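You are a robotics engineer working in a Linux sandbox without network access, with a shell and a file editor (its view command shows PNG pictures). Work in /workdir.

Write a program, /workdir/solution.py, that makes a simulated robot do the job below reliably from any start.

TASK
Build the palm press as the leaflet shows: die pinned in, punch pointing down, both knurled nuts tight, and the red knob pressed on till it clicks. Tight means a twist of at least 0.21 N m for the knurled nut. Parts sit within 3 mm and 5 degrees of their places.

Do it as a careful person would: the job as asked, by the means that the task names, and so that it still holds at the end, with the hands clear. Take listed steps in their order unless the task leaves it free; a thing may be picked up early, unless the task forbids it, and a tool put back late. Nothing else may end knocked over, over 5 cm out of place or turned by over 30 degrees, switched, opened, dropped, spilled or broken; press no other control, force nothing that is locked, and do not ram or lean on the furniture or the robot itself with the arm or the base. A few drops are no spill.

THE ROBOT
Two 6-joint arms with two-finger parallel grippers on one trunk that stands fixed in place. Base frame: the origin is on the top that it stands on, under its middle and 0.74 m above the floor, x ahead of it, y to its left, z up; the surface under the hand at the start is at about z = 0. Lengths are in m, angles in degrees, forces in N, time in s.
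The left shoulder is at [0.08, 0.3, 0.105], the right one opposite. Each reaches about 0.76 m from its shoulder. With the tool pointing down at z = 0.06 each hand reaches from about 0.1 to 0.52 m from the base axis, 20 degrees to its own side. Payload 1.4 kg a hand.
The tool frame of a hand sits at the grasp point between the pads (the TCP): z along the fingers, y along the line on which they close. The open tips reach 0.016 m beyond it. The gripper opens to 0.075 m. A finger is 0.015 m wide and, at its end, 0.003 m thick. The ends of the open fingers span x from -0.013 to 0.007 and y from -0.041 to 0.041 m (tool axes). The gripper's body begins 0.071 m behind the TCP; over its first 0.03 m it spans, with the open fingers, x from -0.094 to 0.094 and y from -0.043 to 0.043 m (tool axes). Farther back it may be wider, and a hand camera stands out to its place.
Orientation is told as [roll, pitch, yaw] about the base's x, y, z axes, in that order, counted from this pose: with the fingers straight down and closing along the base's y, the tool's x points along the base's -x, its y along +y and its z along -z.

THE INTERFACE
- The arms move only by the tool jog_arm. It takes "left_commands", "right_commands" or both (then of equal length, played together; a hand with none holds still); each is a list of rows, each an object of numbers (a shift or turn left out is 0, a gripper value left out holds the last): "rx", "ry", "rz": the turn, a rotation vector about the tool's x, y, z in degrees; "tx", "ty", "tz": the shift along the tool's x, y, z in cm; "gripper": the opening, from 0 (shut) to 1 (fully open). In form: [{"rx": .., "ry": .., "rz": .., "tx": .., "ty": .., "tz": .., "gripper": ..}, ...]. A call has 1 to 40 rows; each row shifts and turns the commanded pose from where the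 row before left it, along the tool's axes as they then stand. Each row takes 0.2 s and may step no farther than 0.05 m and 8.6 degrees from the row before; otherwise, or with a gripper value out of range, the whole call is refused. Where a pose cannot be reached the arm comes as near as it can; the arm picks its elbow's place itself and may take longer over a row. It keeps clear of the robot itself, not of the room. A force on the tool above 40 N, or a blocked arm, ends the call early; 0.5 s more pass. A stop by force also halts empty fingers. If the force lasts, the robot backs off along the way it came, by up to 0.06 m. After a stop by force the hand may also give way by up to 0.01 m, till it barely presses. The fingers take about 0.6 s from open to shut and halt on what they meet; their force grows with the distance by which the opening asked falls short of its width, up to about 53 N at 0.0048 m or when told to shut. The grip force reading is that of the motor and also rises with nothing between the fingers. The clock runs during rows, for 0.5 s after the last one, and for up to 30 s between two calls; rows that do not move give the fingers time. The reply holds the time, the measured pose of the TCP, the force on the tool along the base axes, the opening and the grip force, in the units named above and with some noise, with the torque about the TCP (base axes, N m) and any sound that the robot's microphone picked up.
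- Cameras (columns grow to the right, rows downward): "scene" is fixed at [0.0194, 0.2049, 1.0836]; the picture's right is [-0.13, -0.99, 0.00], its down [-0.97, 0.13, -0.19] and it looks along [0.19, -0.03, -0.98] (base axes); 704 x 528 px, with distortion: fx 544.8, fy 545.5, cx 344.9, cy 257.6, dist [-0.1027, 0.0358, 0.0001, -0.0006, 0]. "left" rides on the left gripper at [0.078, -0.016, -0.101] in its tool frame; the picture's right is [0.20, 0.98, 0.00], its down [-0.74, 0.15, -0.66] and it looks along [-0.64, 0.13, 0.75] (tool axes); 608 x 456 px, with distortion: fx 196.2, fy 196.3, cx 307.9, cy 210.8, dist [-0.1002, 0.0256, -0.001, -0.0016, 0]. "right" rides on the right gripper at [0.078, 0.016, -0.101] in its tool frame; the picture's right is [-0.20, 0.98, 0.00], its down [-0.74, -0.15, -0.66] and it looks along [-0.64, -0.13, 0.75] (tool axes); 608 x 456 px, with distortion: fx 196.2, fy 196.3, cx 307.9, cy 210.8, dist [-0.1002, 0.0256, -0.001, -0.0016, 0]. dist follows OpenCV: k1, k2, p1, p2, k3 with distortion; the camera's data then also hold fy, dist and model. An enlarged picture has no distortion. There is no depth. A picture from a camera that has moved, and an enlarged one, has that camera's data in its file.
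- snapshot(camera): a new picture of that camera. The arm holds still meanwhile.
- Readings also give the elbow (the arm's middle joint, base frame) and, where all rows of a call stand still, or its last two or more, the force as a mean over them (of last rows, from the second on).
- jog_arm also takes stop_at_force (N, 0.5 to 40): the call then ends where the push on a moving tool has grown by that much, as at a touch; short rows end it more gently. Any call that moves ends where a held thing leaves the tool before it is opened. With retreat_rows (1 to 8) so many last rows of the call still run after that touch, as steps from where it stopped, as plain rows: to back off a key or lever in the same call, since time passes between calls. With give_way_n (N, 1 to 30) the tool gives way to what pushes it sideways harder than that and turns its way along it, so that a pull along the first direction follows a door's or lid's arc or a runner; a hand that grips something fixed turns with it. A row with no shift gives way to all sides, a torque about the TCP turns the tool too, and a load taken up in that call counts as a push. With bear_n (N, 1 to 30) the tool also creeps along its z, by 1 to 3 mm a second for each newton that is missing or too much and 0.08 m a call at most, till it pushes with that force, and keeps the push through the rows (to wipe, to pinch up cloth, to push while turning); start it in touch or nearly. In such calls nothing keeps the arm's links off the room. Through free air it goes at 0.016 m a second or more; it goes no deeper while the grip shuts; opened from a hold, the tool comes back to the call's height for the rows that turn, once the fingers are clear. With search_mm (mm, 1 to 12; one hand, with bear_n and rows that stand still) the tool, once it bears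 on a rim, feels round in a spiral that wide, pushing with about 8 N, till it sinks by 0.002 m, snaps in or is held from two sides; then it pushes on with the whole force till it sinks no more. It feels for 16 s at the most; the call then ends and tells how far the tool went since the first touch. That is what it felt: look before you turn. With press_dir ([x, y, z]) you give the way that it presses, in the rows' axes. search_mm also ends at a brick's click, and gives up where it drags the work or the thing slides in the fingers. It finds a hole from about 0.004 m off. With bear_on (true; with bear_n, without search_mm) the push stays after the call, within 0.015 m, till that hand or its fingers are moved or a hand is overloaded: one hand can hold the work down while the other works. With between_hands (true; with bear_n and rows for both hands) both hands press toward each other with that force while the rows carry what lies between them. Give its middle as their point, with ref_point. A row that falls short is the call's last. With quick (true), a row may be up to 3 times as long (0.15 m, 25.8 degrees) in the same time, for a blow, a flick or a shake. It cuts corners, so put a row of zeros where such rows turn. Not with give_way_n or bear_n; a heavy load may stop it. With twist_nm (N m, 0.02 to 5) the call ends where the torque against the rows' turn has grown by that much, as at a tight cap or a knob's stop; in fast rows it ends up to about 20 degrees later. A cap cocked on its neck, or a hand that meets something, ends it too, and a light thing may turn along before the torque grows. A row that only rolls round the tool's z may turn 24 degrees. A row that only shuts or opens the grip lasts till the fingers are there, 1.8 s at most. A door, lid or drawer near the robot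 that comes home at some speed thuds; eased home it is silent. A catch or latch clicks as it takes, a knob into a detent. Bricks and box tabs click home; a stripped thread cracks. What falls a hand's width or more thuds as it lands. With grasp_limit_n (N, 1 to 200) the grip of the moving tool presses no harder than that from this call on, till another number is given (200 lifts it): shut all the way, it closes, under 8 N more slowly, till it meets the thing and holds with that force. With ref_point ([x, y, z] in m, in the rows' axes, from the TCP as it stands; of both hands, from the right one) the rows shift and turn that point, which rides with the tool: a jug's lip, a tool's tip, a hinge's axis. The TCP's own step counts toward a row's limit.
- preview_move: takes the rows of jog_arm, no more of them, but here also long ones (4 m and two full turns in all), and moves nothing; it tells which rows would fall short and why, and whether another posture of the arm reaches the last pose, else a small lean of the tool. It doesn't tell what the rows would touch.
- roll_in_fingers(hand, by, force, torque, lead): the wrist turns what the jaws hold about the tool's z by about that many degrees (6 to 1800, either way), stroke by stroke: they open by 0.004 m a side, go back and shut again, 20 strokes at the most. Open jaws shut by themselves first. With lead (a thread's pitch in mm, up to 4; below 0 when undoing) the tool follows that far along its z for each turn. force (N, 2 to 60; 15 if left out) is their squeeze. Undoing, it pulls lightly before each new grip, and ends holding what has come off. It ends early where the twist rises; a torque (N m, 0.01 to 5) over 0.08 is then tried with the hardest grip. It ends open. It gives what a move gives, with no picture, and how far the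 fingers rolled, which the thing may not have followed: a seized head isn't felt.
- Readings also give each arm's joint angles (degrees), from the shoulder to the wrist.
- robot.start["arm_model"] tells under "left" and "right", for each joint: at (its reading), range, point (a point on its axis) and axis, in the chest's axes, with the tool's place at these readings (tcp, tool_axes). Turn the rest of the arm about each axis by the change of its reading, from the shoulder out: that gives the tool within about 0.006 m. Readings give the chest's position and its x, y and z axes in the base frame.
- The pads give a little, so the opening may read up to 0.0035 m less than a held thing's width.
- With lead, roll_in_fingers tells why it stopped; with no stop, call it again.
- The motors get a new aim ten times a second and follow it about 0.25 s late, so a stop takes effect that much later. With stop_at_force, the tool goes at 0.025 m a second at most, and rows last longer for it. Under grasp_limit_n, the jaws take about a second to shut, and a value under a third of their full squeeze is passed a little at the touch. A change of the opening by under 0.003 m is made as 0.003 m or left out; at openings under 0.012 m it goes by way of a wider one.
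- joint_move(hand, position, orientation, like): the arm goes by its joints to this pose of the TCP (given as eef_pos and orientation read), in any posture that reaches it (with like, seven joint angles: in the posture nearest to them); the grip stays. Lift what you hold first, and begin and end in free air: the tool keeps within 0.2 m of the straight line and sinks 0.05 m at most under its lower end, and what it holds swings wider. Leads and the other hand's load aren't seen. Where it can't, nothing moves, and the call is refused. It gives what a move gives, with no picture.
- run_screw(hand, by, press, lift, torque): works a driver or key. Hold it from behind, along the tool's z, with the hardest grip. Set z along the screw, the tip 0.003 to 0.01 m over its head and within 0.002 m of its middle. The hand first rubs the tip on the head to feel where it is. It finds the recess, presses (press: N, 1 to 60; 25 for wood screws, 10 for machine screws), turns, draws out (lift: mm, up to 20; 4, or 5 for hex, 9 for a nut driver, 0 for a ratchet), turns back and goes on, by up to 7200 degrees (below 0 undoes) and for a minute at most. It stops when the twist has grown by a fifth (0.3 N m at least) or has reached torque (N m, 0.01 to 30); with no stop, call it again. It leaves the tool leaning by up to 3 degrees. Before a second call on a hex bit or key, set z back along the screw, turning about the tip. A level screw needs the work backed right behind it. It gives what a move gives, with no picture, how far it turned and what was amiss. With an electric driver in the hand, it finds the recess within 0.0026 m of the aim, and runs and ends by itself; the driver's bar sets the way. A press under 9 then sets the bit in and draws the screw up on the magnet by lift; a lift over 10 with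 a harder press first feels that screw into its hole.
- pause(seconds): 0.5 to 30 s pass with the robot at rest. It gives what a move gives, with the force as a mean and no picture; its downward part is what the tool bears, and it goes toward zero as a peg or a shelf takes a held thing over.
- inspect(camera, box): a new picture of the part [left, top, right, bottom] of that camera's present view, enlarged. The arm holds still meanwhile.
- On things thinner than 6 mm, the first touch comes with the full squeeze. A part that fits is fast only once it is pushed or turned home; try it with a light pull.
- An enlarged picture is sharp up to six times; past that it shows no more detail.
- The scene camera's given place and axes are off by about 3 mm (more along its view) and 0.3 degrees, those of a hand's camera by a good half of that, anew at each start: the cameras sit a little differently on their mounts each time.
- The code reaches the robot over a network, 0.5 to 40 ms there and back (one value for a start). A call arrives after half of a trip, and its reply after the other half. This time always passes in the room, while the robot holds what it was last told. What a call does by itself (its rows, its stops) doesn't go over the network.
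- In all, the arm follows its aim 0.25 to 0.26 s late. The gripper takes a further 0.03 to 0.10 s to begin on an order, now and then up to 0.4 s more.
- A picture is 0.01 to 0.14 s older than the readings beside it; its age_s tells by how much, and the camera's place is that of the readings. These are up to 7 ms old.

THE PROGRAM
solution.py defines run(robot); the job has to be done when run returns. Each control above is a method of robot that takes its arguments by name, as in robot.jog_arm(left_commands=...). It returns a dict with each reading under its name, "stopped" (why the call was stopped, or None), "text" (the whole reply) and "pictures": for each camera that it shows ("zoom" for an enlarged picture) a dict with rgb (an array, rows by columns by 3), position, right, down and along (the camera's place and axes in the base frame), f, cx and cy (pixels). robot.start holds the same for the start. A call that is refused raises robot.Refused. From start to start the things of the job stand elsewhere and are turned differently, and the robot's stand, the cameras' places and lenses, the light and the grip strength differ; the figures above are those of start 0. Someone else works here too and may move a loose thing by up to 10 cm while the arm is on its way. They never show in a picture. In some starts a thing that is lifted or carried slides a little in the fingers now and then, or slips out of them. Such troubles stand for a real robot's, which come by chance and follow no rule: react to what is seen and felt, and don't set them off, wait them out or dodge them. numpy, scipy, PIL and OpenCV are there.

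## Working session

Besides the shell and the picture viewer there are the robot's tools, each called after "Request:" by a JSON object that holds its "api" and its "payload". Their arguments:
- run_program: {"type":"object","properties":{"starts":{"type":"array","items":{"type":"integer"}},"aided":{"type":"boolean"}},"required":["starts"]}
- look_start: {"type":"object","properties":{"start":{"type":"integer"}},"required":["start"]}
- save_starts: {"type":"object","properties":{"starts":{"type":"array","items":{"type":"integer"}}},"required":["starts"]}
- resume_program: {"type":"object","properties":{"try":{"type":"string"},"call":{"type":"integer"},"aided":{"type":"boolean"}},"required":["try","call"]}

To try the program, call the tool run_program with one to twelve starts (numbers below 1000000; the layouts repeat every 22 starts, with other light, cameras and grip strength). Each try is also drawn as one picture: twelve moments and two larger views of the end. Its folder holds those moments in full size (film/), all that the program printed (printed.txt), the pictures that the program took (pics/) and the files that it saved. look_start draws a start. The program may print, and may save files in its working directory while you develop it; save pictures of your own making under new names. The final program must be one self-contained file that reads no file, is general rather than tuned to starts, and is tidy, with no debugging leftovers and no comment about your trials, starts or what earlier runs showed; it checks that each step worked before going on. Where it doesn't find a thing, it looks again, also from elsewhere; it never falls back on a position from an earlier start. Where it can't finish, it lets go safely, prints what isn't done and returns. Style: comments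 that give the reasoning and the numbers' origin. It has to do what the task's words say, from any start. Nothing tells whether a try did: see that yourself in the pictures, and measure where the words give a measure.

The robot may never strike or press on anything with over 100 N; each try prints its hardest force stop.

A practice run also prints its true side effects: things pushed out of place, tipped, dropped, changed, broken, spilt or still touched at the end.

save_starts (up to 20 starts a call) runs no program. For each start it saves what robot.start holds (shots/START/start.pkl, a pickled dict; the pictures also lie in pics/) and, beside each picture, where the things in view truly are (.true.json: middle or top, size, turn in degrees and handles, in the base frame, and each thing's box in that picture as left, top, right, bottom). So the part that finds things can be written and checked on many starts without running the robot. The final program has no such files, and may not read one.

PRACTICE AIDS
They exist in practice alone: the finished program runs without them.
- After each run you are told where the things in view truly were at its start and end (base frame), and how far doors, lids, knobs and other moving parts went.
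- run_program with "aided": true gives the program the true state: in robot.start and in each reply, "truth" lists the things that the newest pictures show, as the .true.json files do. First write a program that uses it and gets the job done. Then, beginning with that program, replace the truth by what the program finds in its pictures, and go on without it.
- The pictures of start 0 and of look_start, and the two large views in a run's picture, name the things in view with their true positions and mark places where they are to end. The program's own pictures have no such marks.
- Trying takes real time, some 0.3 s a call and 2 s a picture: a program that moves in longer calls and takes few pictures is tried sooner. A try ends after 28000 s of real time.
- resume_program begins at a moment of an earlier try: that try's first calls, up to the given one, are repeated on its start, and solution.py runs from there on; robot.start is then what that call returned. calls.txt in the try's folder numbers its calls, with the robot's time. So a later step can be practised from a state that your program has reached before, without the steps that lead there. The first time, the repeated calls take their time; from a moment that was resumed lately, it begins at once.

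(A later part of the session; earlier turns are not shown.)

Request:
{"api": "run_program", "payload": {"starts": [124,129,113,139,140,141,142,143,144,145,146,147], "aided": true}}

```text
start 124: the program ran to its end; ended at 1637 s after 1003 calls; force stops 0; side effects: none; picture: runs/038_start124/film.png
truly, at the start (base frame, m): brass die middle [0.238, 0.329, 0.01], turned 28.0 degrees; red die pin middle [0.119, -0.235, 0.018], turned 17.0 degrees; ram plate middle [0.354, 0.303, 0.016], turned 94.0 degrees; green crosshead middle [0.439, -0.091, 0.006], turned 89.0 degrees; push rod middle [0.241, -0.207, 0.049], turned -55.0 degrees; brass collar middle [0.171, 0.162, 0.01], turned -60.0 degrees; yellow press spring middle [0.312, 0.227, 0.02], turned -79.0 degrees; white spacer middle [0.294, -0.366, 0.014], turned 83.0 degrees; brass collar middle [0.414, 0.118, 0.01], turned -147.0 degrees; yellow press spring middle [0.277, 0.173, 0.02], turned 178.0 degrees; white spacer middle [0.362, -0.323, 0.014], turned -92.0 degrees; red palm knob middle [0.324, -0.134, 0.015], turned 136.0 degrees; knurled nut middle [0.129, 0.045, 0.009], turned -172.0 degrees; knurled nut middle [0.482, -0.272, 0.009], turned 29.0 degrees; wooden rest middle [0.405, 0.24, 0.012], turned -90.0 degrees; pin block middle [0.225, -0.184, 0.011], turned -55.0 degrees
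truly, at the end (base frame, m): brass die middle [0.281, 0.03, 0.034], turned -90.0 degrees; red die pin middle [0.259, 0.031, 0.031], turned 61.0 degrees; ram plate middle [0.297, 0.03, 0.087], turned 90.0 degrees; green crosshead middle [0.297, 0.03, 0.134], turned 90.0 degrees; push rod middle [0.297, 0.03, 0.14], turned -25.0 degrees; brass collar middle [0.297, -0.028, 0.034], turned -92.0 degrees; yellow press spring middle [0.296, -0.028, 0.064], turned -150.0 degrees; yellow press spring middle [0.297, 0.088, 0.064], turned 164.0 degrees; white spacer middle [0.297, -0.028, 0.112], turned -49.0 degrees; red palm knob middle [0.297, 0.03, 0.186], turned 135.0 degrees; knurled nut middle [0.297, 0.088, 0.149], turned -143.0 degrees; knurled nut middle [0.297, -0.028, 0.149], turned 85.0 degrees; wooden rest middle [0.405, 0.24, 0.012], turned -90.0 degrees; pin block middle [0.225, -0.183, 0.011], turned -55.0 degrees; blue cord spool middle [0.635, 0.49, 0.045], turned -90.0 degrees; yellow webbing roll middle [0.625, -0.42, 0.013], turned -90.0 degrees
Trouble with the die pin: the right arm stopped: out of reach.
Trouble with the ram plate: from close by it is a ram plate that leans 89 degrees.
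The nut is tight: it bore 0.53 N m after 6.1 turns.
The nut is tight: it bore 0.66 N m after 5.9 turns.
The press is built.
cpu 139 real 1588

start 129: the program ran to its end; ended at 1807 s after 1067 calls; force stops 0; side effects: none; picture: runs/038_start129/film.png
truly, at the start (base frame, m): brass die middle [0.319, 0.109, 0.01], turned -134.0 degrees; red die pin middle [0.139, -0.264, 0.018], turned -48.0 degrees; ram plate middle [0.194, 0.235, 0.019], turned 92.0 degrees; green crosshead middle [0.378, -0.157, 0.006], turned -94.0 degrees; push rod middle [0.331, -0.351, 0.049], turned -87.0 degrees; brass collar middle [0.227, 0.023, 0.01], turned -99.0 degrees; yellow press spring middle [0.511, 0.15, 0.02], turned -157.0 degrees; white spacer middle [0.402, -0.519, 0.014], turned -176.0 degrees; brass collar middle [0.146, -0.032, 0.01], turned -103.0 degrees; yellow press spring middle [0.194, -0.028, 0.02], turned 42.0 degrees; white spacer middle [0.403, -0.455, 0.014], turned 15.0 degrees; red palm knob middle [0.121, -0.442, 0.015], turned 133.0 degrees; knurled nut middle [0.386, -0.041, 0.009], turned 157.0 degrees; knurled nut middle [0.15, -0.116, 0.009], turned 120.0 degrees; pin block middle [0.33, -0.324, 0.011], turned -87.0 degrees; wooden rest middle [0.405, 0.09, 0.012], turned -90.0 degrees
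truly, at the end (base frame, m): brass die middle [0.28, -0.12, 0.034], turned -90.0 degrees; red die pin middle [0.259, -0.12, 0.031], turned -77.0 degrees; ram plate middle [0.297, -0.12, 0.087], turned 90.0 degrees; green crosshead middle [0.297, -0.12, 0.134], turned -90.0 degrees; push rod middle [0.297, -0.12, 0.14], turned -46.0 degrees; brass collar middle [0.297, -0.062, 0.034], turned -112.0 degrees; yellow press spring middle [0.297, -0.178, 0.064], turned 156.0 degrees; white spacer middle [0.297, -0.178, 0.112], turned -114.0 degrees; brass collar middle [0.298, -0.178, 0.034], turned -171.0 degrees; yellow press spring middle [0.297, -0.062, 0.064], turned 84.0 degrees; white spacer middle [0.297, -0.062, 0.112], turned 91.0 degrees; red palm knob middle [0.297, -0.12, 0.186], turned -180.0 degrees; knurled nut middle [0.297, -0.178, 0.149], turned -170.0 degrees; knurled nut middle [0.297, -0.062, 0.149], turned 78.0 degrees; pin block middle [0.329, -0.324, 0.011], turned -88.0 degrees; press base middle [0.285, -0.12, 0.074], turned -90.0 degrees
Trouble with the collar: the right arm stopped: stopped in row 10 (right hand): the held thing left the tool; the commanded pose is now the measured one.
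Trouble with the ram plate: the right arm stopped: stopped in row 5 (right hand): the held thing left the tool; the commanded pose is now the measured one.
Trouble with the ram plate: the left arm stopped: out of reach.
The nut is tight: it bore 0.55 N m after 6.2 turns.
The nut is tight: it bore 0.69 N m after 6.4 turns.
The press is built.
cpu 173 real 1734

start 113: the program ran to its end; ended at 2646 s after 1801 calls; force stops 0; side effects: none; picture: runs/038_start113/film.png
truly, at the start (base frame, m): brass die middle [0.109, 0.039, 0.01], turned -157.0 degrees; red die pin middle [0.227, -0.224, 0.018], turned 158.0 degrees; ram plate middle [0.547, 0.281, 0.019], turned 122.0 degrees; green crosshead middle [0.45, -0.231, 0.006], turned -81.0 degrees; push rod middle [0.287, -0.219, 0.049], turned -120.0 degrees; brass collar middle [0.252, 0.115, 0.01], turned -76.0 degrees; yellow press spring middle [0.237, 0.369, 0.02], turned -137.0 degrees; white spacer middle [0.159, -0.098, 0.014], turned 144.0 degrees; brass collar middle [0.176, 0.008, 0.01], turned -8.0 degrees; yellow press spring middle [0.322, 0.163, 0.02], turned 74.0 degrees; white spacer middle [0.337, -0.423, 0.014], turned 161.0 degrees; red palm knob middle [0.193, -0.297, 0.015], turned 175.0 degrees; knurled nut middle [0.476, 0.023, 0.009], turned -154.0 degrees; knurled nut middle [0.472, -0.033, 0.009], turned -35.0 degrees; wooden rest middle [0.405, 0.19, 0.012], turned -90.0 degrees; pin block middle [0.301, -0.196, 0.011], turned -120.0 degrees
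truly, at the end (base frame, m): brass die middle [0.281, -0.02, 0.034], turned -90.0 degrees; red die pin middle [0.259, -0.02, 0.031], turned -125.0 degrees; ram plate middle [0.296, -0.02, 0.087], turned 90.0 degrees; green crosshead middle [0.296, -0.021, 0.134], turned -90.0 degrees; push rod middle [0.287, -0.219, 0.049], turned -120.0 degrees; brass collar middle [0.297, -0.078, 0.034], turned -103.0 degrees; yellow press spring middle [0.296, -0.078, 0.064], turned 121.0 degrees; white spacer middle [0.297, 0.038, 0.112], turned 175.0 degrees; brass collar middle [0.297, 0.038, 0.034], turned 29.0 degrees; yellow press spring middle [0.296, 0.038, 0.064], turned 61.0 degrees; white spacer middle [0.297, -0.078, 0.112], turned -133.0 degrees; red palm knob middle [0.193, -0.297, 0.015], turned 175.0 degrees; knurled nut middle [0.297, 0.038, 0.149], turned 90.0 degrees; knurled nut middle [0.502, -0.006, 0.009], turned -60.0 degrees; wooden rest middle [0.405, 0.19, 0.012], turned -90.0 degrees; press base middle [0.285, -0.02, 0.074], turned -90.0 degrees
Trouble with the knurled nut: the left arm stopped: stopped in row 7 (left hand): the held thing left the tool; the commanded pose is now the measured one.
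The nut is tight: it bore 0.53 N m after 6.7 turns.
Trouble with the knurled nut: the knurled nut is not where it was seen.
Trouble with the knurled nut: the knurled nut is not where it was seen.
Trouble with the knurled nut: no grip brings the knurled nut to its place.
Trouble with the knurled nut: the knurled nut is not where it was seen.
CRASH Watchdog('WATCHDOG 1801 calls 2728 s') on.py", line 920, in look
    return self.enlarge(pixels.min(0) - border, pixels.max(0) + border)
           ~~~~~~~~~~~~^^^^^^^^^^^^^^^^^^^^^^^^^^^^^^^^^^^^^^^^^^^^^^^^
  File "solution.py", line 915, in enlarge
    return self.place(Picture(self.robot.inspect(camera=self.name, box=box)["pictures"]["zoom"]))
                              ~~~~~~~~~~~~~~~~~~^^^^^^^^^^^^^^^^^^^^^^^^^^^
  File "solution.py", line 2689, in call
    if time.time()-s.t0>s.limit or s.n>s.calls: raise Watchdog('WATCHDOG %d calls %d s'%(s.n,time.time()-s.t0))
                                                ^^^^^^^^^^^^^^^^^^^^^^^^^^^^^^^^^^^^^^^^^^^^^^^^^^^^^^^^^^^^^^^
<run_path>.Watchdog: WATCHDOG 1801 calls 2728 s

cpu 849 real 2729

start 139: the program ran to its end; ended at 1533 s after 937 calls; force stops 0; side effects: none; picture: runs/038_start139/film.png
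truly, at the start (base frame, m): brass die middle [0.309, 0.403, 0.01], turned 151.0 degrees; red die pin middle [0.273, -0.155, 0.018], turned -71.0 degrees; ram plate middle [0.524, 0.267, 0.019], turned 92.0 degrees; green crosshead middle [0.358, -0.227, 0.006], turned -70.0 degrees; push rod middle [0.141, -0.172, 0.049], turned -87.0 degrees; brass collar middle [0.417, 0.026, 0.01], turned 85.0 degrees; yellow press spring middle [0.225, 0.111, 0.02], turned -19.0 degrees; white spacer middle [0.317, -0.33, 0.014], turned 84.0 degrees; brass collar middle [0.177, 0.036, 0.01], turned -124.0 degrees; yellow press spring middle [0.293, 0.108, 0.02], turned 72.0 degrees; white spacer middle [0.234, -0.422, 0.014], turned 96.0 degrees; red palm knob middle [0.347, -0.484, 0.015], turned 36.0 degrees; knurled nut middle [0.435, -0.055, 0.009], turned -174.0 degrees; knurled nut middle [0.185, -0.307, 0.009], turned -158.0 degrees; wooden rest middle [0.405, 0.19, 0.012], turned -90.0 degrees; blue cord spool middle [0.635, 0.44, 0.045], turned -90.0 degrees
truly, at the end (base frame, m): brass die middle [0.28, -0.02, 0.034], turned -90.0 degrees; red die pin middle [0.258, -0.02, 0.031], turned -56.0 degrees; ram plate middle [0.296, -0.02, 0.087], turned 90.0 degrees; green crosshead middle [0.297, -0.02, 0.134], turned -90.0 degrees; push rod middle [0.296, -0.02, 0.14], turned -60.0 degrees; brass collar middle [0.297, -0.078, 0.034], turned 89.0 degrees; yellow press spring middle [0.297, 0.038, 0.064], turned -47.0 degrees; white spacer middle [0.297, 0.038, 0.112], turned 157.0 degrees; brass collar middle [0.297, 0.038, 0.034], turned -108.0 degrees; yellow press spring middle [0.297, -0.079, 0.064], turned 30.0 degrees; white spacer middle [0.297, -0.078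, 0.112], turned -174.0 degrees; red palm knob middle [0.296, -0.02, 0.186], turned 111.0 degrees; knurled nut middle [0.297, 0.038, 0.149], turned 176.0 degrees; knurled nut middle [0.297, -0.078, 0.149], turned -102.0 degrees; wooden rest middle [0.405, 0.19, 0.012], turned -90.0 degrees; pin block middle [0.139, -0.147, 0.011], turned -87.0 degrees
Trouble with the collar: the collar is not where it was seen.
The nut is tight: it bore 0.49 N m after 6.1 turns.
The nut is tight: it bore 0.53 N m after 6.4 turns.
The press is built.
cpu 116 real 1467

start 140: the program ran to its end; ended at 1530 s after 902 calls; force stops 0; side effects: none; picture: runs/038_start140/film.png
truly, at the start (base frame, m): brass die middle [0.118, 0.084, 0.01], turned 159.0 degrees; red die pin middle [0.467, -0.241, 0.018], turned -170.0 degrees; ram plate middle [0.198, 0.177, 0.019], turned -11.0 degrees; green crosshead middle [0.357, -0.249, 0.006], turned 106.0 degrees; push rod middle [0.266, -0.226, 0.049], turned -64.0 degrees; brass collar middle [0.171, 0.322, 0.01], turned 106.0 degrees; yellow press spring middle [0.4, 0.157, 0.02], turned 59.0 degrees; white spacer middle [0.383, 0.028, 0.014], turned 171.0 degrees; brass collar middle [0.169, 0.005, 0.01], turned -109.0 degrees; yellow press spring middle [0.201, 0.101, 0.02], turned -169.0 degrees; white spacer middle [0.135, -0.131, 0.014], turned 101.0 degrees; red palm knob middle [0.16, -0.371, 0.015], turned 173.0 degrees; knurled nut middle [0.095, -0.025, 0.009], turned -7.0 degrees; knurled nut middle [0.269, -0.102, 0.009], turned 59.0 degrees; wooden rest middle [0.405, 0.24, 0.012], turned -90.0 degrees; pin block middle [0.255, -0.202, 0.011], turned -64.0 degrees
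truly, at the end (base frame, m): brass die middle [0.281, 0.03, 0.034], turned -90.0 degrees; red die pin middle [0.259, 0.03, 0.031], turned -126.0 degrees; ram plate middle [0.297, 0.03, 0.087], turned -90.0 degrees; green crosshead middle [0.297, 0.031, 0.134], turned -90.0 degrees; push rod middle [0.297, 0.031, 0.14], turned -45.0 degrees; brass collar middle [0.297, -0.028, 0.034], turned -89.0 degrees; yellow press spring middle [0.297, 0.088, 0.064], turned 27.0 degrees; white spacer middle [0.297, -0.028, 0.112], turned 123.0 degrees; brass collar middle [0.297, 0.088, 0.034], turned -143.0 degrees; yellow press spring middle [0.297, -0.028, 0.064], turned 142.0 degrees; white spacer middle [0.297, 0.088, 0.112], turned 150.0 degrees; red palm knob middle [0.297, 0.031, 0.186], turned -127.0 degrees; knurled nut middle [0.297, -0.028, 0.149], turned -110.0 degrees; knurled nut middle [0.297, 0.088, 0.149], turned 101.0 degrees; pin block middle [0.253, -0.198, 0.011], turned -64.0 degrees; wooden rest middle [0.405, 0.24, 0.012], turned -90.0 degrees
Trouble with the collar: the collar is not where it was seen.
The nut is tight: it bore 0.51 N m after 6.0 turns.
The nut is tight: it bore 0.55 N m after 6.5 turns.
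The press is built.
cpu 129 real 1445

start 141: the program ran to its end; ended at 1449 s after 880 calls; force stops 0; side effects: none; picture: runs/038_start141/film.png
truly, at the start (base frame, m): brass die middle [0.142, 0.19, 0.01], turned -55.0 degrees; red die pin middle [0.115, 0.122, 0.018], turned -121.0 degrees; ram plate middle [0.221, 0.384, 0.019], turned -178.0 degrees; green crosshead middle [0.422, -0.329, 0.006], turned 41.0 degrees; push rod middle [0.209, -0.195, 0.049], turned -90.0 degrees; brass collar middle [0.392, 0.034, 0.01], turned 88.0 degrees; yellow press spring middle [0.227, 0.246, 0.02], turned 88.0 degrees; white spacer middle [0.437, -0.158, 0.014], turned -153.0 degrees; brass collar middle [0.387, 0.374, 0.01], turned 158.0 degrees; yellow press spring middle [0.282, 0.24, 0.02], turned 42.0 degrees; white spacer middle [0.37, -0.218, 0.014], turned -94.0 degrees; red palm knob middle [0.094, 0.033, 0.015], turned 173.0 degrees; knurled nut middle [0.292, -0.107, 0.009], turned 78.0 degrees; knurled nut middle [0.295, -0.211, 0.009], turned -141.0 degrees; wooden rest middle [0.405, 0.24, 0.012], turned -90.0 degrees; pin block middle [0.209, -0.168, 0.011], turned -90.0 degrees
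truly, at the end (base frame, m): brass die middle [0.281, 0.03, 0.034], turned -91.0 degrees; red die pin middle [0.259, 0.03, 0.031], turned -136.0 degrees; ram plate middle [0.297, 0.03, 0.087], turned 90.0 degrees; green crosshead middle [0.297, 0.029, 0.134], turned 90.0 degrees; push rod middle [0.297, 0.029, 0.14], turned -61.0 degrees; brass collar middle [0.297, -0.029, 0.034], turned 3.0 degrees; white spacer middle [0.297, -0.028, 0.112], turned -109.0 degrees; brass collar middle [0.297, 0.088, 0.034], turned 99.0 degrees; yellow press spring middle [0.297, 0.087, 0.064], turned 12.0 degrees; white spacer middle [0.297, 0.088, 0.112], turned -94.0 degrees; red palm knob middle [0.297, 0.029, 0.186], turned -97.0 degrees; knurled nut middle [0.297, -0.028, 0.149], turned 112.0 degrees; knurled nut middle [0.297, 0.088, 0.149], turned -118.0 degrees; wooden rest middle [0.405, 0.24, 0.012], turned -90.0 degrees; pin block middle [0.209, -0.167, 0.011], turned -90.0 degrees; yellow webbing roll middle [0.625, -0.42, 0.013], turned -90.0 degrees
Trouble with the collar: the collar is not where it was seen.
The nut is tight: it bore 0.52 N m after 6.1 turns.
The nut is tight: it bore 0.63 N m after 6.4 turns.
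The press is built.
cpu 109 real 1348

start 142: the program ran to its end; ended at 1575 s after 990 calls; force stops 0; side effects: none; picture: runs/038_start142/film.png
truly, at the start (base frame, m): brass die middle [0.112, 0.058, 0.01], turned 57.0 degrees; red die pin middle [0.263, -0.461, 0.018], turned 6.0 degrees; ram plate middle [0.421, 0.081, 0.023], turned 107.0 degrees; green crosshead middle [0.414, -0.378, 0.006], turned 0.0 degrees; push rod middle [0.228, -0.309, 0.049], turned -107.0 degrees; brass collar middle [0.219, 0.117, 0.01], turned -21.0 degrees; yellow press spring middle [0.424, 0.304, 0.02], turned -130.0 degrees; white spacer middle [0.386, -0.193, 0.014], turned -112.0 degrees; brass collar middle [0.109, 0.194, 0.01], turned -18.0 degrees; yellow press spring middle [0.463, -0.07, 0.02], turned -140.0 degrees; white spacer middle [0.315, -0.283, 0.014], turned -126.0 degrees; red palm knob middle [0.208, -0.524, 0.015], turned 107.0 degrees; knurled nut middle [0.459, -0.157, 0.009], turned 46.0 degrees; knurled nut middle [0.399, -0.065, 0.009], turned -140.0 degrees; wooden rest middle [0.405, 0.14, 0.012], turned -90.0 degrees; pin block middle [0.236, -0.284, 0.011], turned -107.0 degrees
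truly, at the end (base frame, m): brass die middle [0.281, -0.07, 0.034], turned -90.0 degrees; ram plate middle [0.297, -0.07, 0.087], turned 90.0 degrees; green crosshead middle [0.297, -0.07, 0.134], turned 91.0 degrees; push rod middle [0.297, -0.07, 0.14], turned -31.0 degrees; brass collar middle [0.298, -0.012, 0.034], turned -51.0 degrees; yellow press spring middle [0.297, -0.128, 0.064], turned 171.0 degrees; white spacer middle [0.297, -0.012, 0.112], turned -80.0 degrees; brass collar middle [0.297, -0.128, 0.034], turned -91.0 degrees; white spacer middle [0.298, -0.128, 0.112], turned -94.0 degrees; red palm knob middle [0.297, -0.07, 0.186], turned -147.0 degrees; knurled nut middle [0.297, -0.128, 0.149], turned 72.0 degrees; knurled nut middle [0.297, -0.012, 0.149], turned -135.0 degrees; pin block middle [0.235, -0.283, 0.011], turned -108.0 degrees; wooden rest middle [0.405, 0.14, 0.012], turned -90.0 degrees; blue cord spool middle [0.635, 0.39, 0.045], turned -90.0 degrees; press base middle [0.285, -0.07, 0.074], turned -90.0 degrees
Trouble with the collar: the collar is not where it was seen.
The nut is tight: it bore 0.57 N m after 6.0 turns.
The nut is tight: it bore 0.62 N m after 6.2 turns.
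The press is built.
cpu 133 real 1606

start 143: the program ran to its end; ended at 1555 s after 966 calls; force stops 0; side effects: none; picture: runs/038_start143/film.png
truly, at the start (base frame, m): brass die middle [0.284, 0.288, 0.01], turned 57.0 degrees; red die pin middle [0.383, 0.039, 0.018], turned 118.0 degrees; ram plate middle [0.197, 0.153, 0.019], turned 56.0 degrees; green crosshead middle [0.445, -0.24, 0.006], turned -101.0 degrees; push rod middle [0.163, -0.221, 0.049], turned -87.0 degrees; brass collar middle [0.227, -0.146, 0.01], turned -160.0 degrees; yellow press spring middle [0.349, 0.213, 0.02], turned -136.0 degrees; white spacer middle [0.378, -0.147, 0.014], turned -125.0 degrees; brass collar middle [0.168, -0.046, 0.01], turned 77.0 degrees; white spacer middle [0.18, -0.292, 0.014], turned 7.0 degrees; red palm knob middle [0.322, -0.351, 0.015], turned 50.0 degrees; knurled nut middle [0.325, -0.246, 0.009], turned 74.0 degrees; knurled nut middle [0.436, -0.414, 0.009], turned -46.0 degrees; wooden rest middle [0.405, 0.19, 0.012], turned -90.0 degrees; pin block middle [0.162, -0.194, 0.011], turned -87.0 degrees; blue cord spool middle [0.635, 0.44, 0.045], turned -90.0 degrees
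truly, at the end (base frame, m): brass die middle [0.281, -0.02, 0.034], turned -90.0 degrees; red die pin middle [0.259, -0.02, 0.031], turned 90.0 degrees; ram plate middle [0.297, -0.02, 0.087], turned 90.0 degrees; green crosshead middle [0.297, -0.02, 0.134], turned -90.0 degrees; push rod middle [0.297, -0.02, 0.14], turned -61.0 degrees; brass collar middle [0.298, -0.078, 0.034], turned -114.0 degrees; yellow press spring middle [0.297, 0.038, 0.064], turned -179.0 degrees; white spacer middle [0.297, 0.038, 0.112], turned -72.0 degrees; brass collar middle [0.297, 0.038, 0.034], turned 107.0 degrees; yellow press spring middle [0.298, -0.078, 0.064], turned 96.0 degrees; white spacer middle [0.297, -0.078, 0.112], turned 143.0 degrees; red palm knob middle [0.297, -0.02, 0.186], turned 111.0 degrees; knurled nut middle [0.297, 0.038, 0.149], turned 58.0 degrees; knurled nut middle [0.297, -0.078, 0.149], turned 26.0 degrees; wooden rest middle [0.405, 0.19, 0.012], turned -90.0 degrees; pin block middle [0.16, -0.191, 0.011], turned -89.0 degrees
The nut is tight: it bore 0.49 N m after 6.1 turns.
The nut is tight: it bore 0.54 N m after 6.0 turns.
The press is built.
cpu 117 real 1469

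start 144: the program ran to its end; ended at 2357 s after 1801 calls; force stops 0; side effects: none; picture: runs/038_start144/film.png
truly, at the start (base frame, m): brass die middle [0.43, 0.21, 0.01], turned -100.0 degrees; red die pin middle [0.163, -0.065, 0.018], turned -127.0 degrees; ram plate middle [0.394, -0.05, 0.019], turned 104.0 degrees; green crosshead middle [0.399, -0.345, 0.006], turned -104.0 degrees; push rod middle [0.203, -0.325, 0.049], turned -108.0 degrees; brass collar middle [0.29, 0.016, 0.01], turned 106.0 degrees; yellow press spring middle [0.236, 0.309, 0.02], turned -6.0 degrees; white spacer middle [0.227, -0.386, 0.014], turned -19.0 degrees; brass collar middle [0.101, 0.097, 0.01], turned 144.0 degrees; yellow press spring middle [0.475, -0.033, 0.02], turned -43.0 degrees; white spacer middle [0.201, -0.187, 0.014], turned 177.0 degrees; red palm knob middle [0.437, -0.216, 0.015], turned 55.0 degrees; knurled nut middle [0.135, -0.16, 0.009], turned 49.0 degrees; knurled nut middle [0.323, -0.52, 0.009], turned -62.0 degrees; pin block middle [0.212, -0.299, 0.011], turned -108.0 degrees; wooden rest middle [0.405, 0.09, 0.012], turned -90.0 degrees
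truly, at the end (base frame, m): ram plate middle [0.394, -0.05, 0.019], turned 104.0 degrees; green crosshead middle [0.399, -0.345, 0.006], turned -104.0 degrees; push rod middle [0.203, -0.325, 0.049], turned -108.0 degrees; yellow press spring middle [0.236, 0.309, 0.02], turned -6.0 degrees; white spacer middle [0.227, -0.386, 0.014], turned -19.0 degrees; brass collar middle [0.101, 0.097, 0.01], turned 144.0 degrees; yellow press spring middle [0.475, -0.033, 0.02], turned -43.0 degrees; white spacer middle [0.201, -0.187, 0.014], turned 177.0 degrees; red palm knob middle [0.437, -0.216, 0.015], turned 55.0 degrees; knurled nut middle [0.135, -0.16, 0.009], turned 49.0 degrees; knurled nut middle [0.323, -0.52, 0.009], turned -62.0 degrees; pin block middle [0.212, -0.299, 0.011], turned -108.0 degrees; press base middle [0.285, -0.12, 0.074], turned -90.0 degrees
Trouble with the collar: the collar is not where it was seen.
Trouble with the collar: no free way for the right arm.
Trouble with the collar: no collar is to be seen.
Trouble with the collar: no collar is to be seen.
Trouble with the collar: no collar is to be seen.
Trouble with the collar: no grip brings the collar to its place.
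Trouble with the collar: no collar is to be seen.
CRASH Watchdog('WATCHDOG 1801 calls 2750 s') on.py", line 920, in look
    return self.enlarge(pixels.min(0) - border, pixels.max(0) + border)
           ~~~~~~~~~~~~^^^^^^^^^^^^^^^^^^^^^^^^^^^^^^^^^^^^^^^^^^^^^^^^
  File "solution.py", line 915, in enlarge
    return self.place(Picture(self.robot.inspect(camera=self.name, box=box)["pictures"]["zoom"]))
                              ~~~~~~~~~~~~~~~~~~^^^^^^^^^^^^^^^^^^^^^^^^^^^
  File "solution.py", line 2689, in call
    if time.time()-s.t0>s.limit or s.n>s.calls: raise Watchdog('WATCHDOG %d calls %d s'%(s.n,time.time()-s.t0))
                                                ^^^^^^^^^^^^^^^^^^^^^^^^^^^^^^^^^^^^^^^^^^^^^^^^^^^^^^^^^^^^^^^
<run_path>.Watchdog: WATCHDOG 1801 calls 2750 s

cpu 980 real 2750

start 145: the program ran to its end; ended at 1577 s after 925 calls; force stops 0; side effects: none; picture: runs/038_start145/film.png
truly, at the start (base frame, m): brass die middle [0.097, -0.103, 0.01], turned 159.0 degrees; red die pin middle [0.304, -0.298, 0.018], turned 106.0 degrees; ram plate middle [0.409, 0.12, 0.016], turned 72.0 degrees; green crosshead middle [0.365, -0.154, 0.006], turned 120.0 degrees; push rod middle [0.224, -0.251, 0.049], turned -102.0 degrees; brass collar middle [0.319, 0.265, 0.01], turned 178.0 degrees; yellow press spring middle [0.181, 0.113, 0.02], turned -69.0 degrees; white spacer middle [0.29, -0.357, 0.014], turned 141.0 degrees; yellow press spring middle [0.401, -0.02, 0.02], turned 41.0 degrees; white spacer middle [0.009, -0.448, 0.014], turned -135.0 degrees; red palm knob middle [-0.015, -0.187, 0.015], turned 156.0 degrees; knurled nut middle [0.406, -0.369, 0.009], turned 143.0 degrees; knurled nut middle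 [0.235, -0.439, 0.009], turned -49.0 degrees; pin block middle [0.229, -0.225, 0.011], turned -102.0 degrees; blue cord spool middle [0.585, 0.39, 0.045], turned -90.0 degrees; wooden rest middle [0.336, 0.107, 0.012], turned -104.0 degrees
truly, at the end (base frame, m): brass die middle [0.23, -0.069, 0.034], turned -90.0 degrees; red die pin middle [0.208, -0.07, 0.031], turned 167.0 degrees; ram plate middle [0.247, -0.07, 0.087], turned 89.0 degrees; green crosshead middle [0.246, -0.07, 0.134], turned -90.0 degrees; push rod middle [0.246, -0.07, 0.14], turned -25.0 degrees; brass collar middle [0.247, -0.012, 0.034], turned 119.0 degrees; yellow press spring middle [0.247, -0.128, 0.064], turned -100.0 degrees; white spacer middle [0.247, -0.012, 0.112], turned -143.0 degrees; brass collar middle [0.247, -0.127, 0.034], turned 149.0 degrees; yellow press spring middle [0.247, -0.012, 0.064], turned 57.0 degrees; white spacer middle [0.247, -0.127, 0.112], turned 61.0 degrees; red palm knob middle [0.247, -0.07, 0.186], turned 22.0 degrees; knurled nut middle [0.247, -0.128, 0.149], turned -152.0 degrees; knurled nut middle [0.247, -0.012, 0.149], turned 25.0 degrees; pin block middle [0.229, -0.225, 0.011], turned -102.0 degrees; blue cord spool middle [0.585, 0.39, 0.045], turned -90.0 degrees
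Trouble with the ram plate: the ram plate is not where it was seen.
The nut is tight: it bore 0.51 N m after 6.3 turns.
The nut is tight: it bore 0.55 N m after 6.4 turns.
Trouble with the knob: the left arm stopped: out of reach.
The press is built.
cpu 140 real 1518

start 146: the program ran to its end; ended at 1688 s after 1064 calls; force stops 0; side effects: none; picture: runs/038_start146/film.png
truly, at the start (base frame, m): brass die middle [0.238, 0.329, 0.01], turned 28.0 degrees; red die pin middle [0.119, -0.235, 0.018], turned 17.0 degrees; ram plate middle [0.354, 0.303, 0.016], turned 94.0 degrees; green crosshead middle [0.439, -0.091, 0.006], turned 89.0 degrees; push rod middle [0.241, -0.207, 0.049], turned -55.0 degrees; brass collar middle [0.171, 0.162, 0.01], turned -60.0 degrees; yellow press spring middle [0.312, 0.227, 0.02], turned -79.0 degrees; white spacer middle [0.294, -0.366, 0.014], turned 83.0 degrees; brass collar middle [0.414, 0.118, 0.01], turned -147.0 degrees; yellow press spring middle [0.277, 0.173, 0.02], turned 178.0 degrees; white spacer middle [0.362, -0.323, 0.014], turned -92.0 degrees; red palm knob middle [0.324, -0.134, 0.015], turned 136.0 degrees; knurled nut middle [0.129, 0.045, 0.009], turned -172.0 degrees; knurled nut middle [0.482, -0.272, 0.009], turned 29.0 degrees; wooden rest middle [0.405, 0.24, 0.012], turned -90.0 degrees; pin block middle [0.225, -0.184, 0.011], turned -55.0 degrees
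truly, at the end (base frame, m): brass die middle [0.282, 0.03, 0.034], turned -90.0 degrees; red die pin middle [0.259, 0.03, 0.031], turned 0.0 degrees; ram plate middle [0.297, 0.03, 0.087], turned -90.0 degrees; green crosshead middle [0.297, 0.029, 0.134], turned 90.0 degrees; push rod middle [0.297, 0.03, 0.14], turned -24.0 degrees; brass collar middle [0.297, -0.028, 0.034], turned -92.0 degrees; yellow press spring middle [0.297, -0.028, 0.064], turned -64.0 degrees; white spacer middle [0.297, 0.088, 0.112], turned 158.0 degrees; brass collar middle [0.297, 0.088, 0.034], turned -162.0 degrees; yellow press spring middle [0.297, 0.088, 0.064], turned 162.0 degrees; white spacer middle [0.297, -0.028, 0.112], turned -48.0 degrees; red palm knob middle [0.297, 0.03, 0.186], turned 135.0 degrees; knurled nut middle [0.297, 0.088, 0.149], turned -144.0 degrees; knurled nut middle [0.297, -0.028, 0.149], turned 68.0 degrees; wooden rest middle [0.405, 0.24, 0.012], turned -90.0 degrees; pin block middle [0.224, -0.184, 0.011], turned -56.0 degrees
Trouble with the die pin: the right arm stopped: out of reach.
Trouble with the ram plate: the ram plate is not where it was seen.
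The nut is tight: it bore 0.55 N m after 6.1 turns.
The nut is tight: it bore 0.58 N m after 6.3 turns.
The press is built.
cpu 148 real 1637

start 147: the program ran to its end; ended at 1374 s after 842 calls; force stops 0; side effects: none; picture: runs/038_start147/film.png
truly, at the start (base frame, m): brass die middle [0.254, 0.433, 0.01], turned -72.0 degrees; red die pin middle [0.338, -0.144, 0.018], turned -164.0 degrees; ram plate middle [0.449, 0.338, 0.019], turned 79.0 degrees; green crosshead middle [0.347, -0.289, 0.006], turned 137.0 degrees; push rod middle [0.236, -0.147, 0.049], turned -60.0 degrees; brass collar middle [0.362, 0.409, 0.01], turned -69.0 degrees; yellow press spring middle [0.298, 0.23, 0.02], turned 86.0 degrees; white spacer middle [0.078, 0.062, 0.014], turned 22.0 degrees; brass collar middle [0.222, 0.263, 0.01], turned -173.0 degrees; yellow press spring middle [0.14, 0.437, 0.02], turned 65.0 degrees; white spacer middle [0.064, -0.125, 0.014], turned -125.0 degrees; red palm knob middle [0.531, -0.149, 0.015], turned -69.0 degrees; knurled nut middle [0.434, 0.159, 0.009], turned -89.0 degrees; knurled nut middle [0.308, -0.07, 0.009], turned 50.0 degrees; wooden rest middle [0.405, 0.29, 0.012], turned -90.0 degrees; press base middle [0.285, 0.08, 0.074], turned -90.0 degrees
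truly, at the end (base frame, m): brass die middle [0.28, 0.08, 0.034], turned -90.0 degrees; red die pin middle [0.259, 0.08, 0.031], turned -163.0 degrees; ram plate middle [0.296, 0.08, 0.087], turned -90.0 degrees; green crosshead middle [0.297, 0.081, 0.134], turned -90.0 degrees; push rod middle [0.296, 0.08, 0.14], turned -29.0 degrees; brass collar middle [0.297, 0.138, 0.034], turned -129.0 degrees; white spacer middle [0.297, 0.022, 0.112], turned 113.0 degrees; brass collar middle [0.297, 0.022, 0.034], turned 112.0 degrees; yellow press spring middle [0.296, 0.022, 0.064], turned -97.0 degrees; white spacer middle [0.297, 0.138, 0.112], turned -48.0 degrees; red palm knob middle [0.296, 0.08, 0.186], turned -67.0 degrees; knurled nut middle [0.297, 0.022, 0.149], turned -134.0 degrees; knurled nut middle [0.297, 0.138, 0.149], turned 57.0 degrees; wooden rest middle [0.405, 0.29, 0.012], turned -90.0 degrees; pin block middle [0.222, -0.124, 0.011], turned -61.0 degrees; press base middle [0.285, 0.08, 0.074], turned -90.0 degrees
The nut is tight: it bore 0.67 N m after 6.3 turns.
The nut is tight: it bore 0.58 N m after 6.1 turns.
The press is built.
cpu 96 real 1285
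```

```bash
cd /workdir/dev; cat /tmp/plan2.txt | cut -c1-250; awk '$1>=190' /workdir/runs/038_start144/log.txt | grep -v "guess#\|base#\|lower\|held#" | cut -c1-190 | head -70
```

```text
11  [die l g0 t9 0.901] die:0.47 g0 t19 sprin:missing 10s
12  12s
13  colla:missing ram pl:0.34 g3 t47 18s
14  [die pi r g0 t-29 0.143] die pi:0.63 g0 t29 ram pl:0.23 g3 t40 64s
15  ram pl:0.24 g5 t20 46s
16  spacer:0.14 g0 t-10 33s
17  spring:0.20 g0 t40 knurl:missing 42s
18  die:0.20 g0 t10 collar:0.14 g0 t39 81s
19  die:0.23 g0 t29 [die pi r g0 t-29 0.376] die pi:0.68 g0 t29 crossh:0.29 g0 t20 knob:missing 84s
20  die:0.30 g0 t-10 ram pl:0.17 g4 t19 41s
21  [die l g0 t10 0.809] die:0.43 g0 t29 [crossh r g0 t-20 0.821] crossh:0.68 g0 t29 50s
192 start  off=[ 0.36 -0.75  1.27  0.02 -0.11 -0.17]
195 down  by=0.6mm
201 after#109 die ag=0.88 off=[ 1.06  0.59 -0.86  0.19 -0.36 -0.11] shown=1.00
201 state  x=(1,)
201 =====plan die pin merit=675.34 at=[164.23 -62.9   17.52] lean=0 how=('right', 0, 30, 60, 30, 46, 0) release=0.00
205 lying#110 die pin merit=0.85 ag=0.78 moved=[ 0.12  1.06  0.52 -0.06  0.04 -0.  ] at=[164.36 -61.83  18.04]
207 lying#111 die pin merit=0.83 ag=0.79 moved=[ 0.07 -0.37 -0.06 -0.08  0.14 -0.02] at=[164.48 -62.17  17.98]
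212 shut  gap=14.7mm force=43.60 aim=[-0.03 -0.18 -1.05 -0.07 -0.06 -0.1 ] pulled=[-0.01  0.01  0.52  0.18 -0.09  0.  ]
214 seating  merit=651.88 release=0.00
227 hole#118 die ag=0.65 off=[0.35 0.6 ] moved=[ 0.36  0.64  0.24 -0.03 -0.09  0.07]
230 start  off=[ 0.07 -0.02 -0.24  0.1   0.03 -0.16]
238 start  off=[ 0.31  0.32  0.19 -0.04  0.02 -0.02]
242 down  by=0.9mm
248 after#123 die pin ag=0.60 off=[ 0.47  0.6   0.04  0.02  0.36 -0.  ] shown=0.71
248 state  x=(2,)
248 =====plan collar merit=771.12 at=[289.99  21.82   9.97] lean=0 how=('right', 0, 20, 60, 20, 46, 0) release=41.4mm
250 lying#124 collar merit=0.96 ag=0.66 moved=[ 0.47 -0.14  0.19  0.54 -0.56  0.05] at=[290.36  21.58  10.16]
252 lying#126 collar merit=0.98 ag=0.71 moved=[ 0.09 -0.2   0.22  0.13 -0.1  -0.01] at=[290.44  21.36  10.38]
258 shut  gap=20.7mm force=59.70 aim=[-0.19 -0.17 -0.46  0.09  0.02  0.06] pulled=[ 0.29  0.22  0.2  -0.04 -0.08 -0.14]
260 seating  merit=791.92 release=41.4mm
278 start  off=[ 0.13  0.21  0.18  0.12 -0.01  0.01]
288 down  by=40.0mm
295 after#139 collar ag=0.74 off=[ 0.25 -0.3  -0.87 -0.1  -0.2  -0.  ] shown=0.73
295 state  x=(3,)
310 lookout  side=right q=[75.  9. 71. 84. 90. 99.] gain=145 of=423 lack=['collar']
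318 lookout  side=right q=[-43. -23. 107.  84.  90.  45.] gain=115 of=288 lack=['collar']
331 lookout  side=right q=[ 17. -27. 108.  84.  90. 100.] gain=60 of=189 lack=['collar']
345 lookout  side=left q=[ 3. 10. 67. 84. 90. 88.] gain=54 of=129 lack=['collar']
352 lookout  side=left q=[105. -26. 107.  84.  90. 103.] gain=40 of=93 lack=['collar']
358 lookout  side=right q=[-65. -27. 107.  84.  90.  47.] gain=21 of=53 lack=['collar']
369 lookout  side=left q=[10.  8. 70. 84. 90. 52.] gain=10 of=32 lack=['collar']
385 lookout  side=right q=[ 17.  10.  71.  84.  90. -96.] gain=6 of=22 lack=['collar']
385 =====plan collar merit=53.98 at=[ 50.53 519.17  10.66] lean=90 how=('left', 0, -20, 47, 70, -44, 0) release=29.6mm
385 =====relay collar merit=515.06 at=[ 50.53 519.17  10.66] lean=90 how=('left', 0, 40, 47, -34, 47, 164) release=0.00
389 lying#255 collar merit=122.0mm ag=62.3mm moved=[ 1.34  1.24 -0.39  0.03 -0.03  1.01] at=[ 51.74 520.53  10.27]
389 TROUBLE  why=the collar is not where it was seen
398 lookout  side=left q=[-62. -27. 105.  84.  90.  55.] gain=22 of=22 lack=['collar']
405 lookout  side=left q=[-45. -26. 108.  84.  90. 106.] gain=3 of=3 lack=['collar']
415 lookout  side=right q=[ 92. -26. 104.  84.  90.  -1.] gain=8 of=8 lack=['collar']
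428 lookout  side=right q=[ 70. -26. 105.  84.  90.  -0.] gain=16 of=16 lack=['collar']
436 lookout  side=right q=[ 79. -27. 105.  84.  90. -42.] gain=16 of=16 lack=['collar']
452 lookout  side=right q=[ 72.   8.  69.  84.  90. 105.] gain=173 of=421 lack=['collar']
459 lookout  side=right q=[-20. -24. 104.  84.  90.  55.] gain=120 of=256 lack=['collar']
471 lookout  side=right q=[-30. -24. 106.  84.  90.  95.] gain=40 of=144 lack=['collar']
477 lookout  side=left q=[-37. -24. 106.  84.  90.  54.] gain=38 of=112 lack=['collar']
483 lookout  side=left q=[ 96. -26. 106.  84.  90.  99.] gain=38 of=90 lack=['collar']
496 lookout  side=right q=[ 2. 11. 70. 84. 90. -2.] gain=21 of=52 lack=['collar']
509 lookout  side=left q=[ 15.   8.  70.  84.  90. -55.] gain=16 of=39 lack=['collar']
517 lookout  side=right q=[-92. -29. 109.  84.  90. -99.] gain=6 of=23 lack=['collar']
533 lookout  side=right q=[ 46. -27. 108.  84.  90.  50.] gain=9 of=25 lack=['collar']
542 lookout  side=right q=[ 78.   9.  70.  84.  90. -99.] gain=10 of=24 lack=['collar']
556 lookout  side=right q=[ 36. -26. 103.  84.  90. -55.] gain=9 of=22 lack=['collar']
573 lookout  side=right q=[  56.   10.   70.   84.   90. -101.] gain=145 of=421 lack=['collar']
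584 lookout  side=right q=[-17. -25. 105.  84.  90.  50.] gain=116 of=276 lack=['collar']
592 lookout  side=left q=[-25. -27. 106.  84.  90.  40.] gain=46 of=168 lack=['collar']
601 lookout  side=right q=[-45. -25. 106.  84.  90.  53.] gain=42 of=122 lack=['collar']
619 lookout  side=left q=[ 64.   9.  69.  84.  90. 104.] gain=36 of=88 lack=['collar']
639 lookout  side=right q=[34.  7. 71. 84. 90. 47.] gain=21 of=60 lack=['collar']
648 lookout  side=left q=[  11.  -25.  108.   84.   90. -105.] gain=21 of=55 lack=['collar']
650 TROUBLE  why=no free way for the right arm
662 lookout  side=right q=[ 71.   9.  69.  84.  90. -99.] gain=154 of=421 lack=['collar']
671 lookout  side=right q=[-23. -23. 104.  84.  90.  45.] gain=122 of=267 lack=['collar']
691 lookout  side=right q=[32.  9. 70. 84. 90. 50.] gain=65 of=161 lack=['collar']
699 lookout  side=right q=[-40.  11.  71.  84.  90. 100.] gain=30 of=104 lack=['collar']
706 lookout  side=left q=[-30. -25. 104.  84.  90.  53.] gain=27 of=74 lack=['collar']
724 lookout  side=right q=[ 58.  12.  69.  84.  90. 102.] gain=16 of=47 lack=['collar']
729 lookout  side=right q=[-65.  13.  71.  84.  90.  93.] gain=16 of=47 lack=['collar']
742 lookout  side=right q=[ 80.   7.  67.  84.  90. 107.] gain=11 of=31 lack=['collar']
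757 lookout  side=right q=[   3.  -26.  104.   84.   90. -101.] gain=11 of=28 lack=['collar']
771 lookout  side=right q=[77.  9. 68. 84. 90. 94.] gain=149 of=420 lack=['collar']
```

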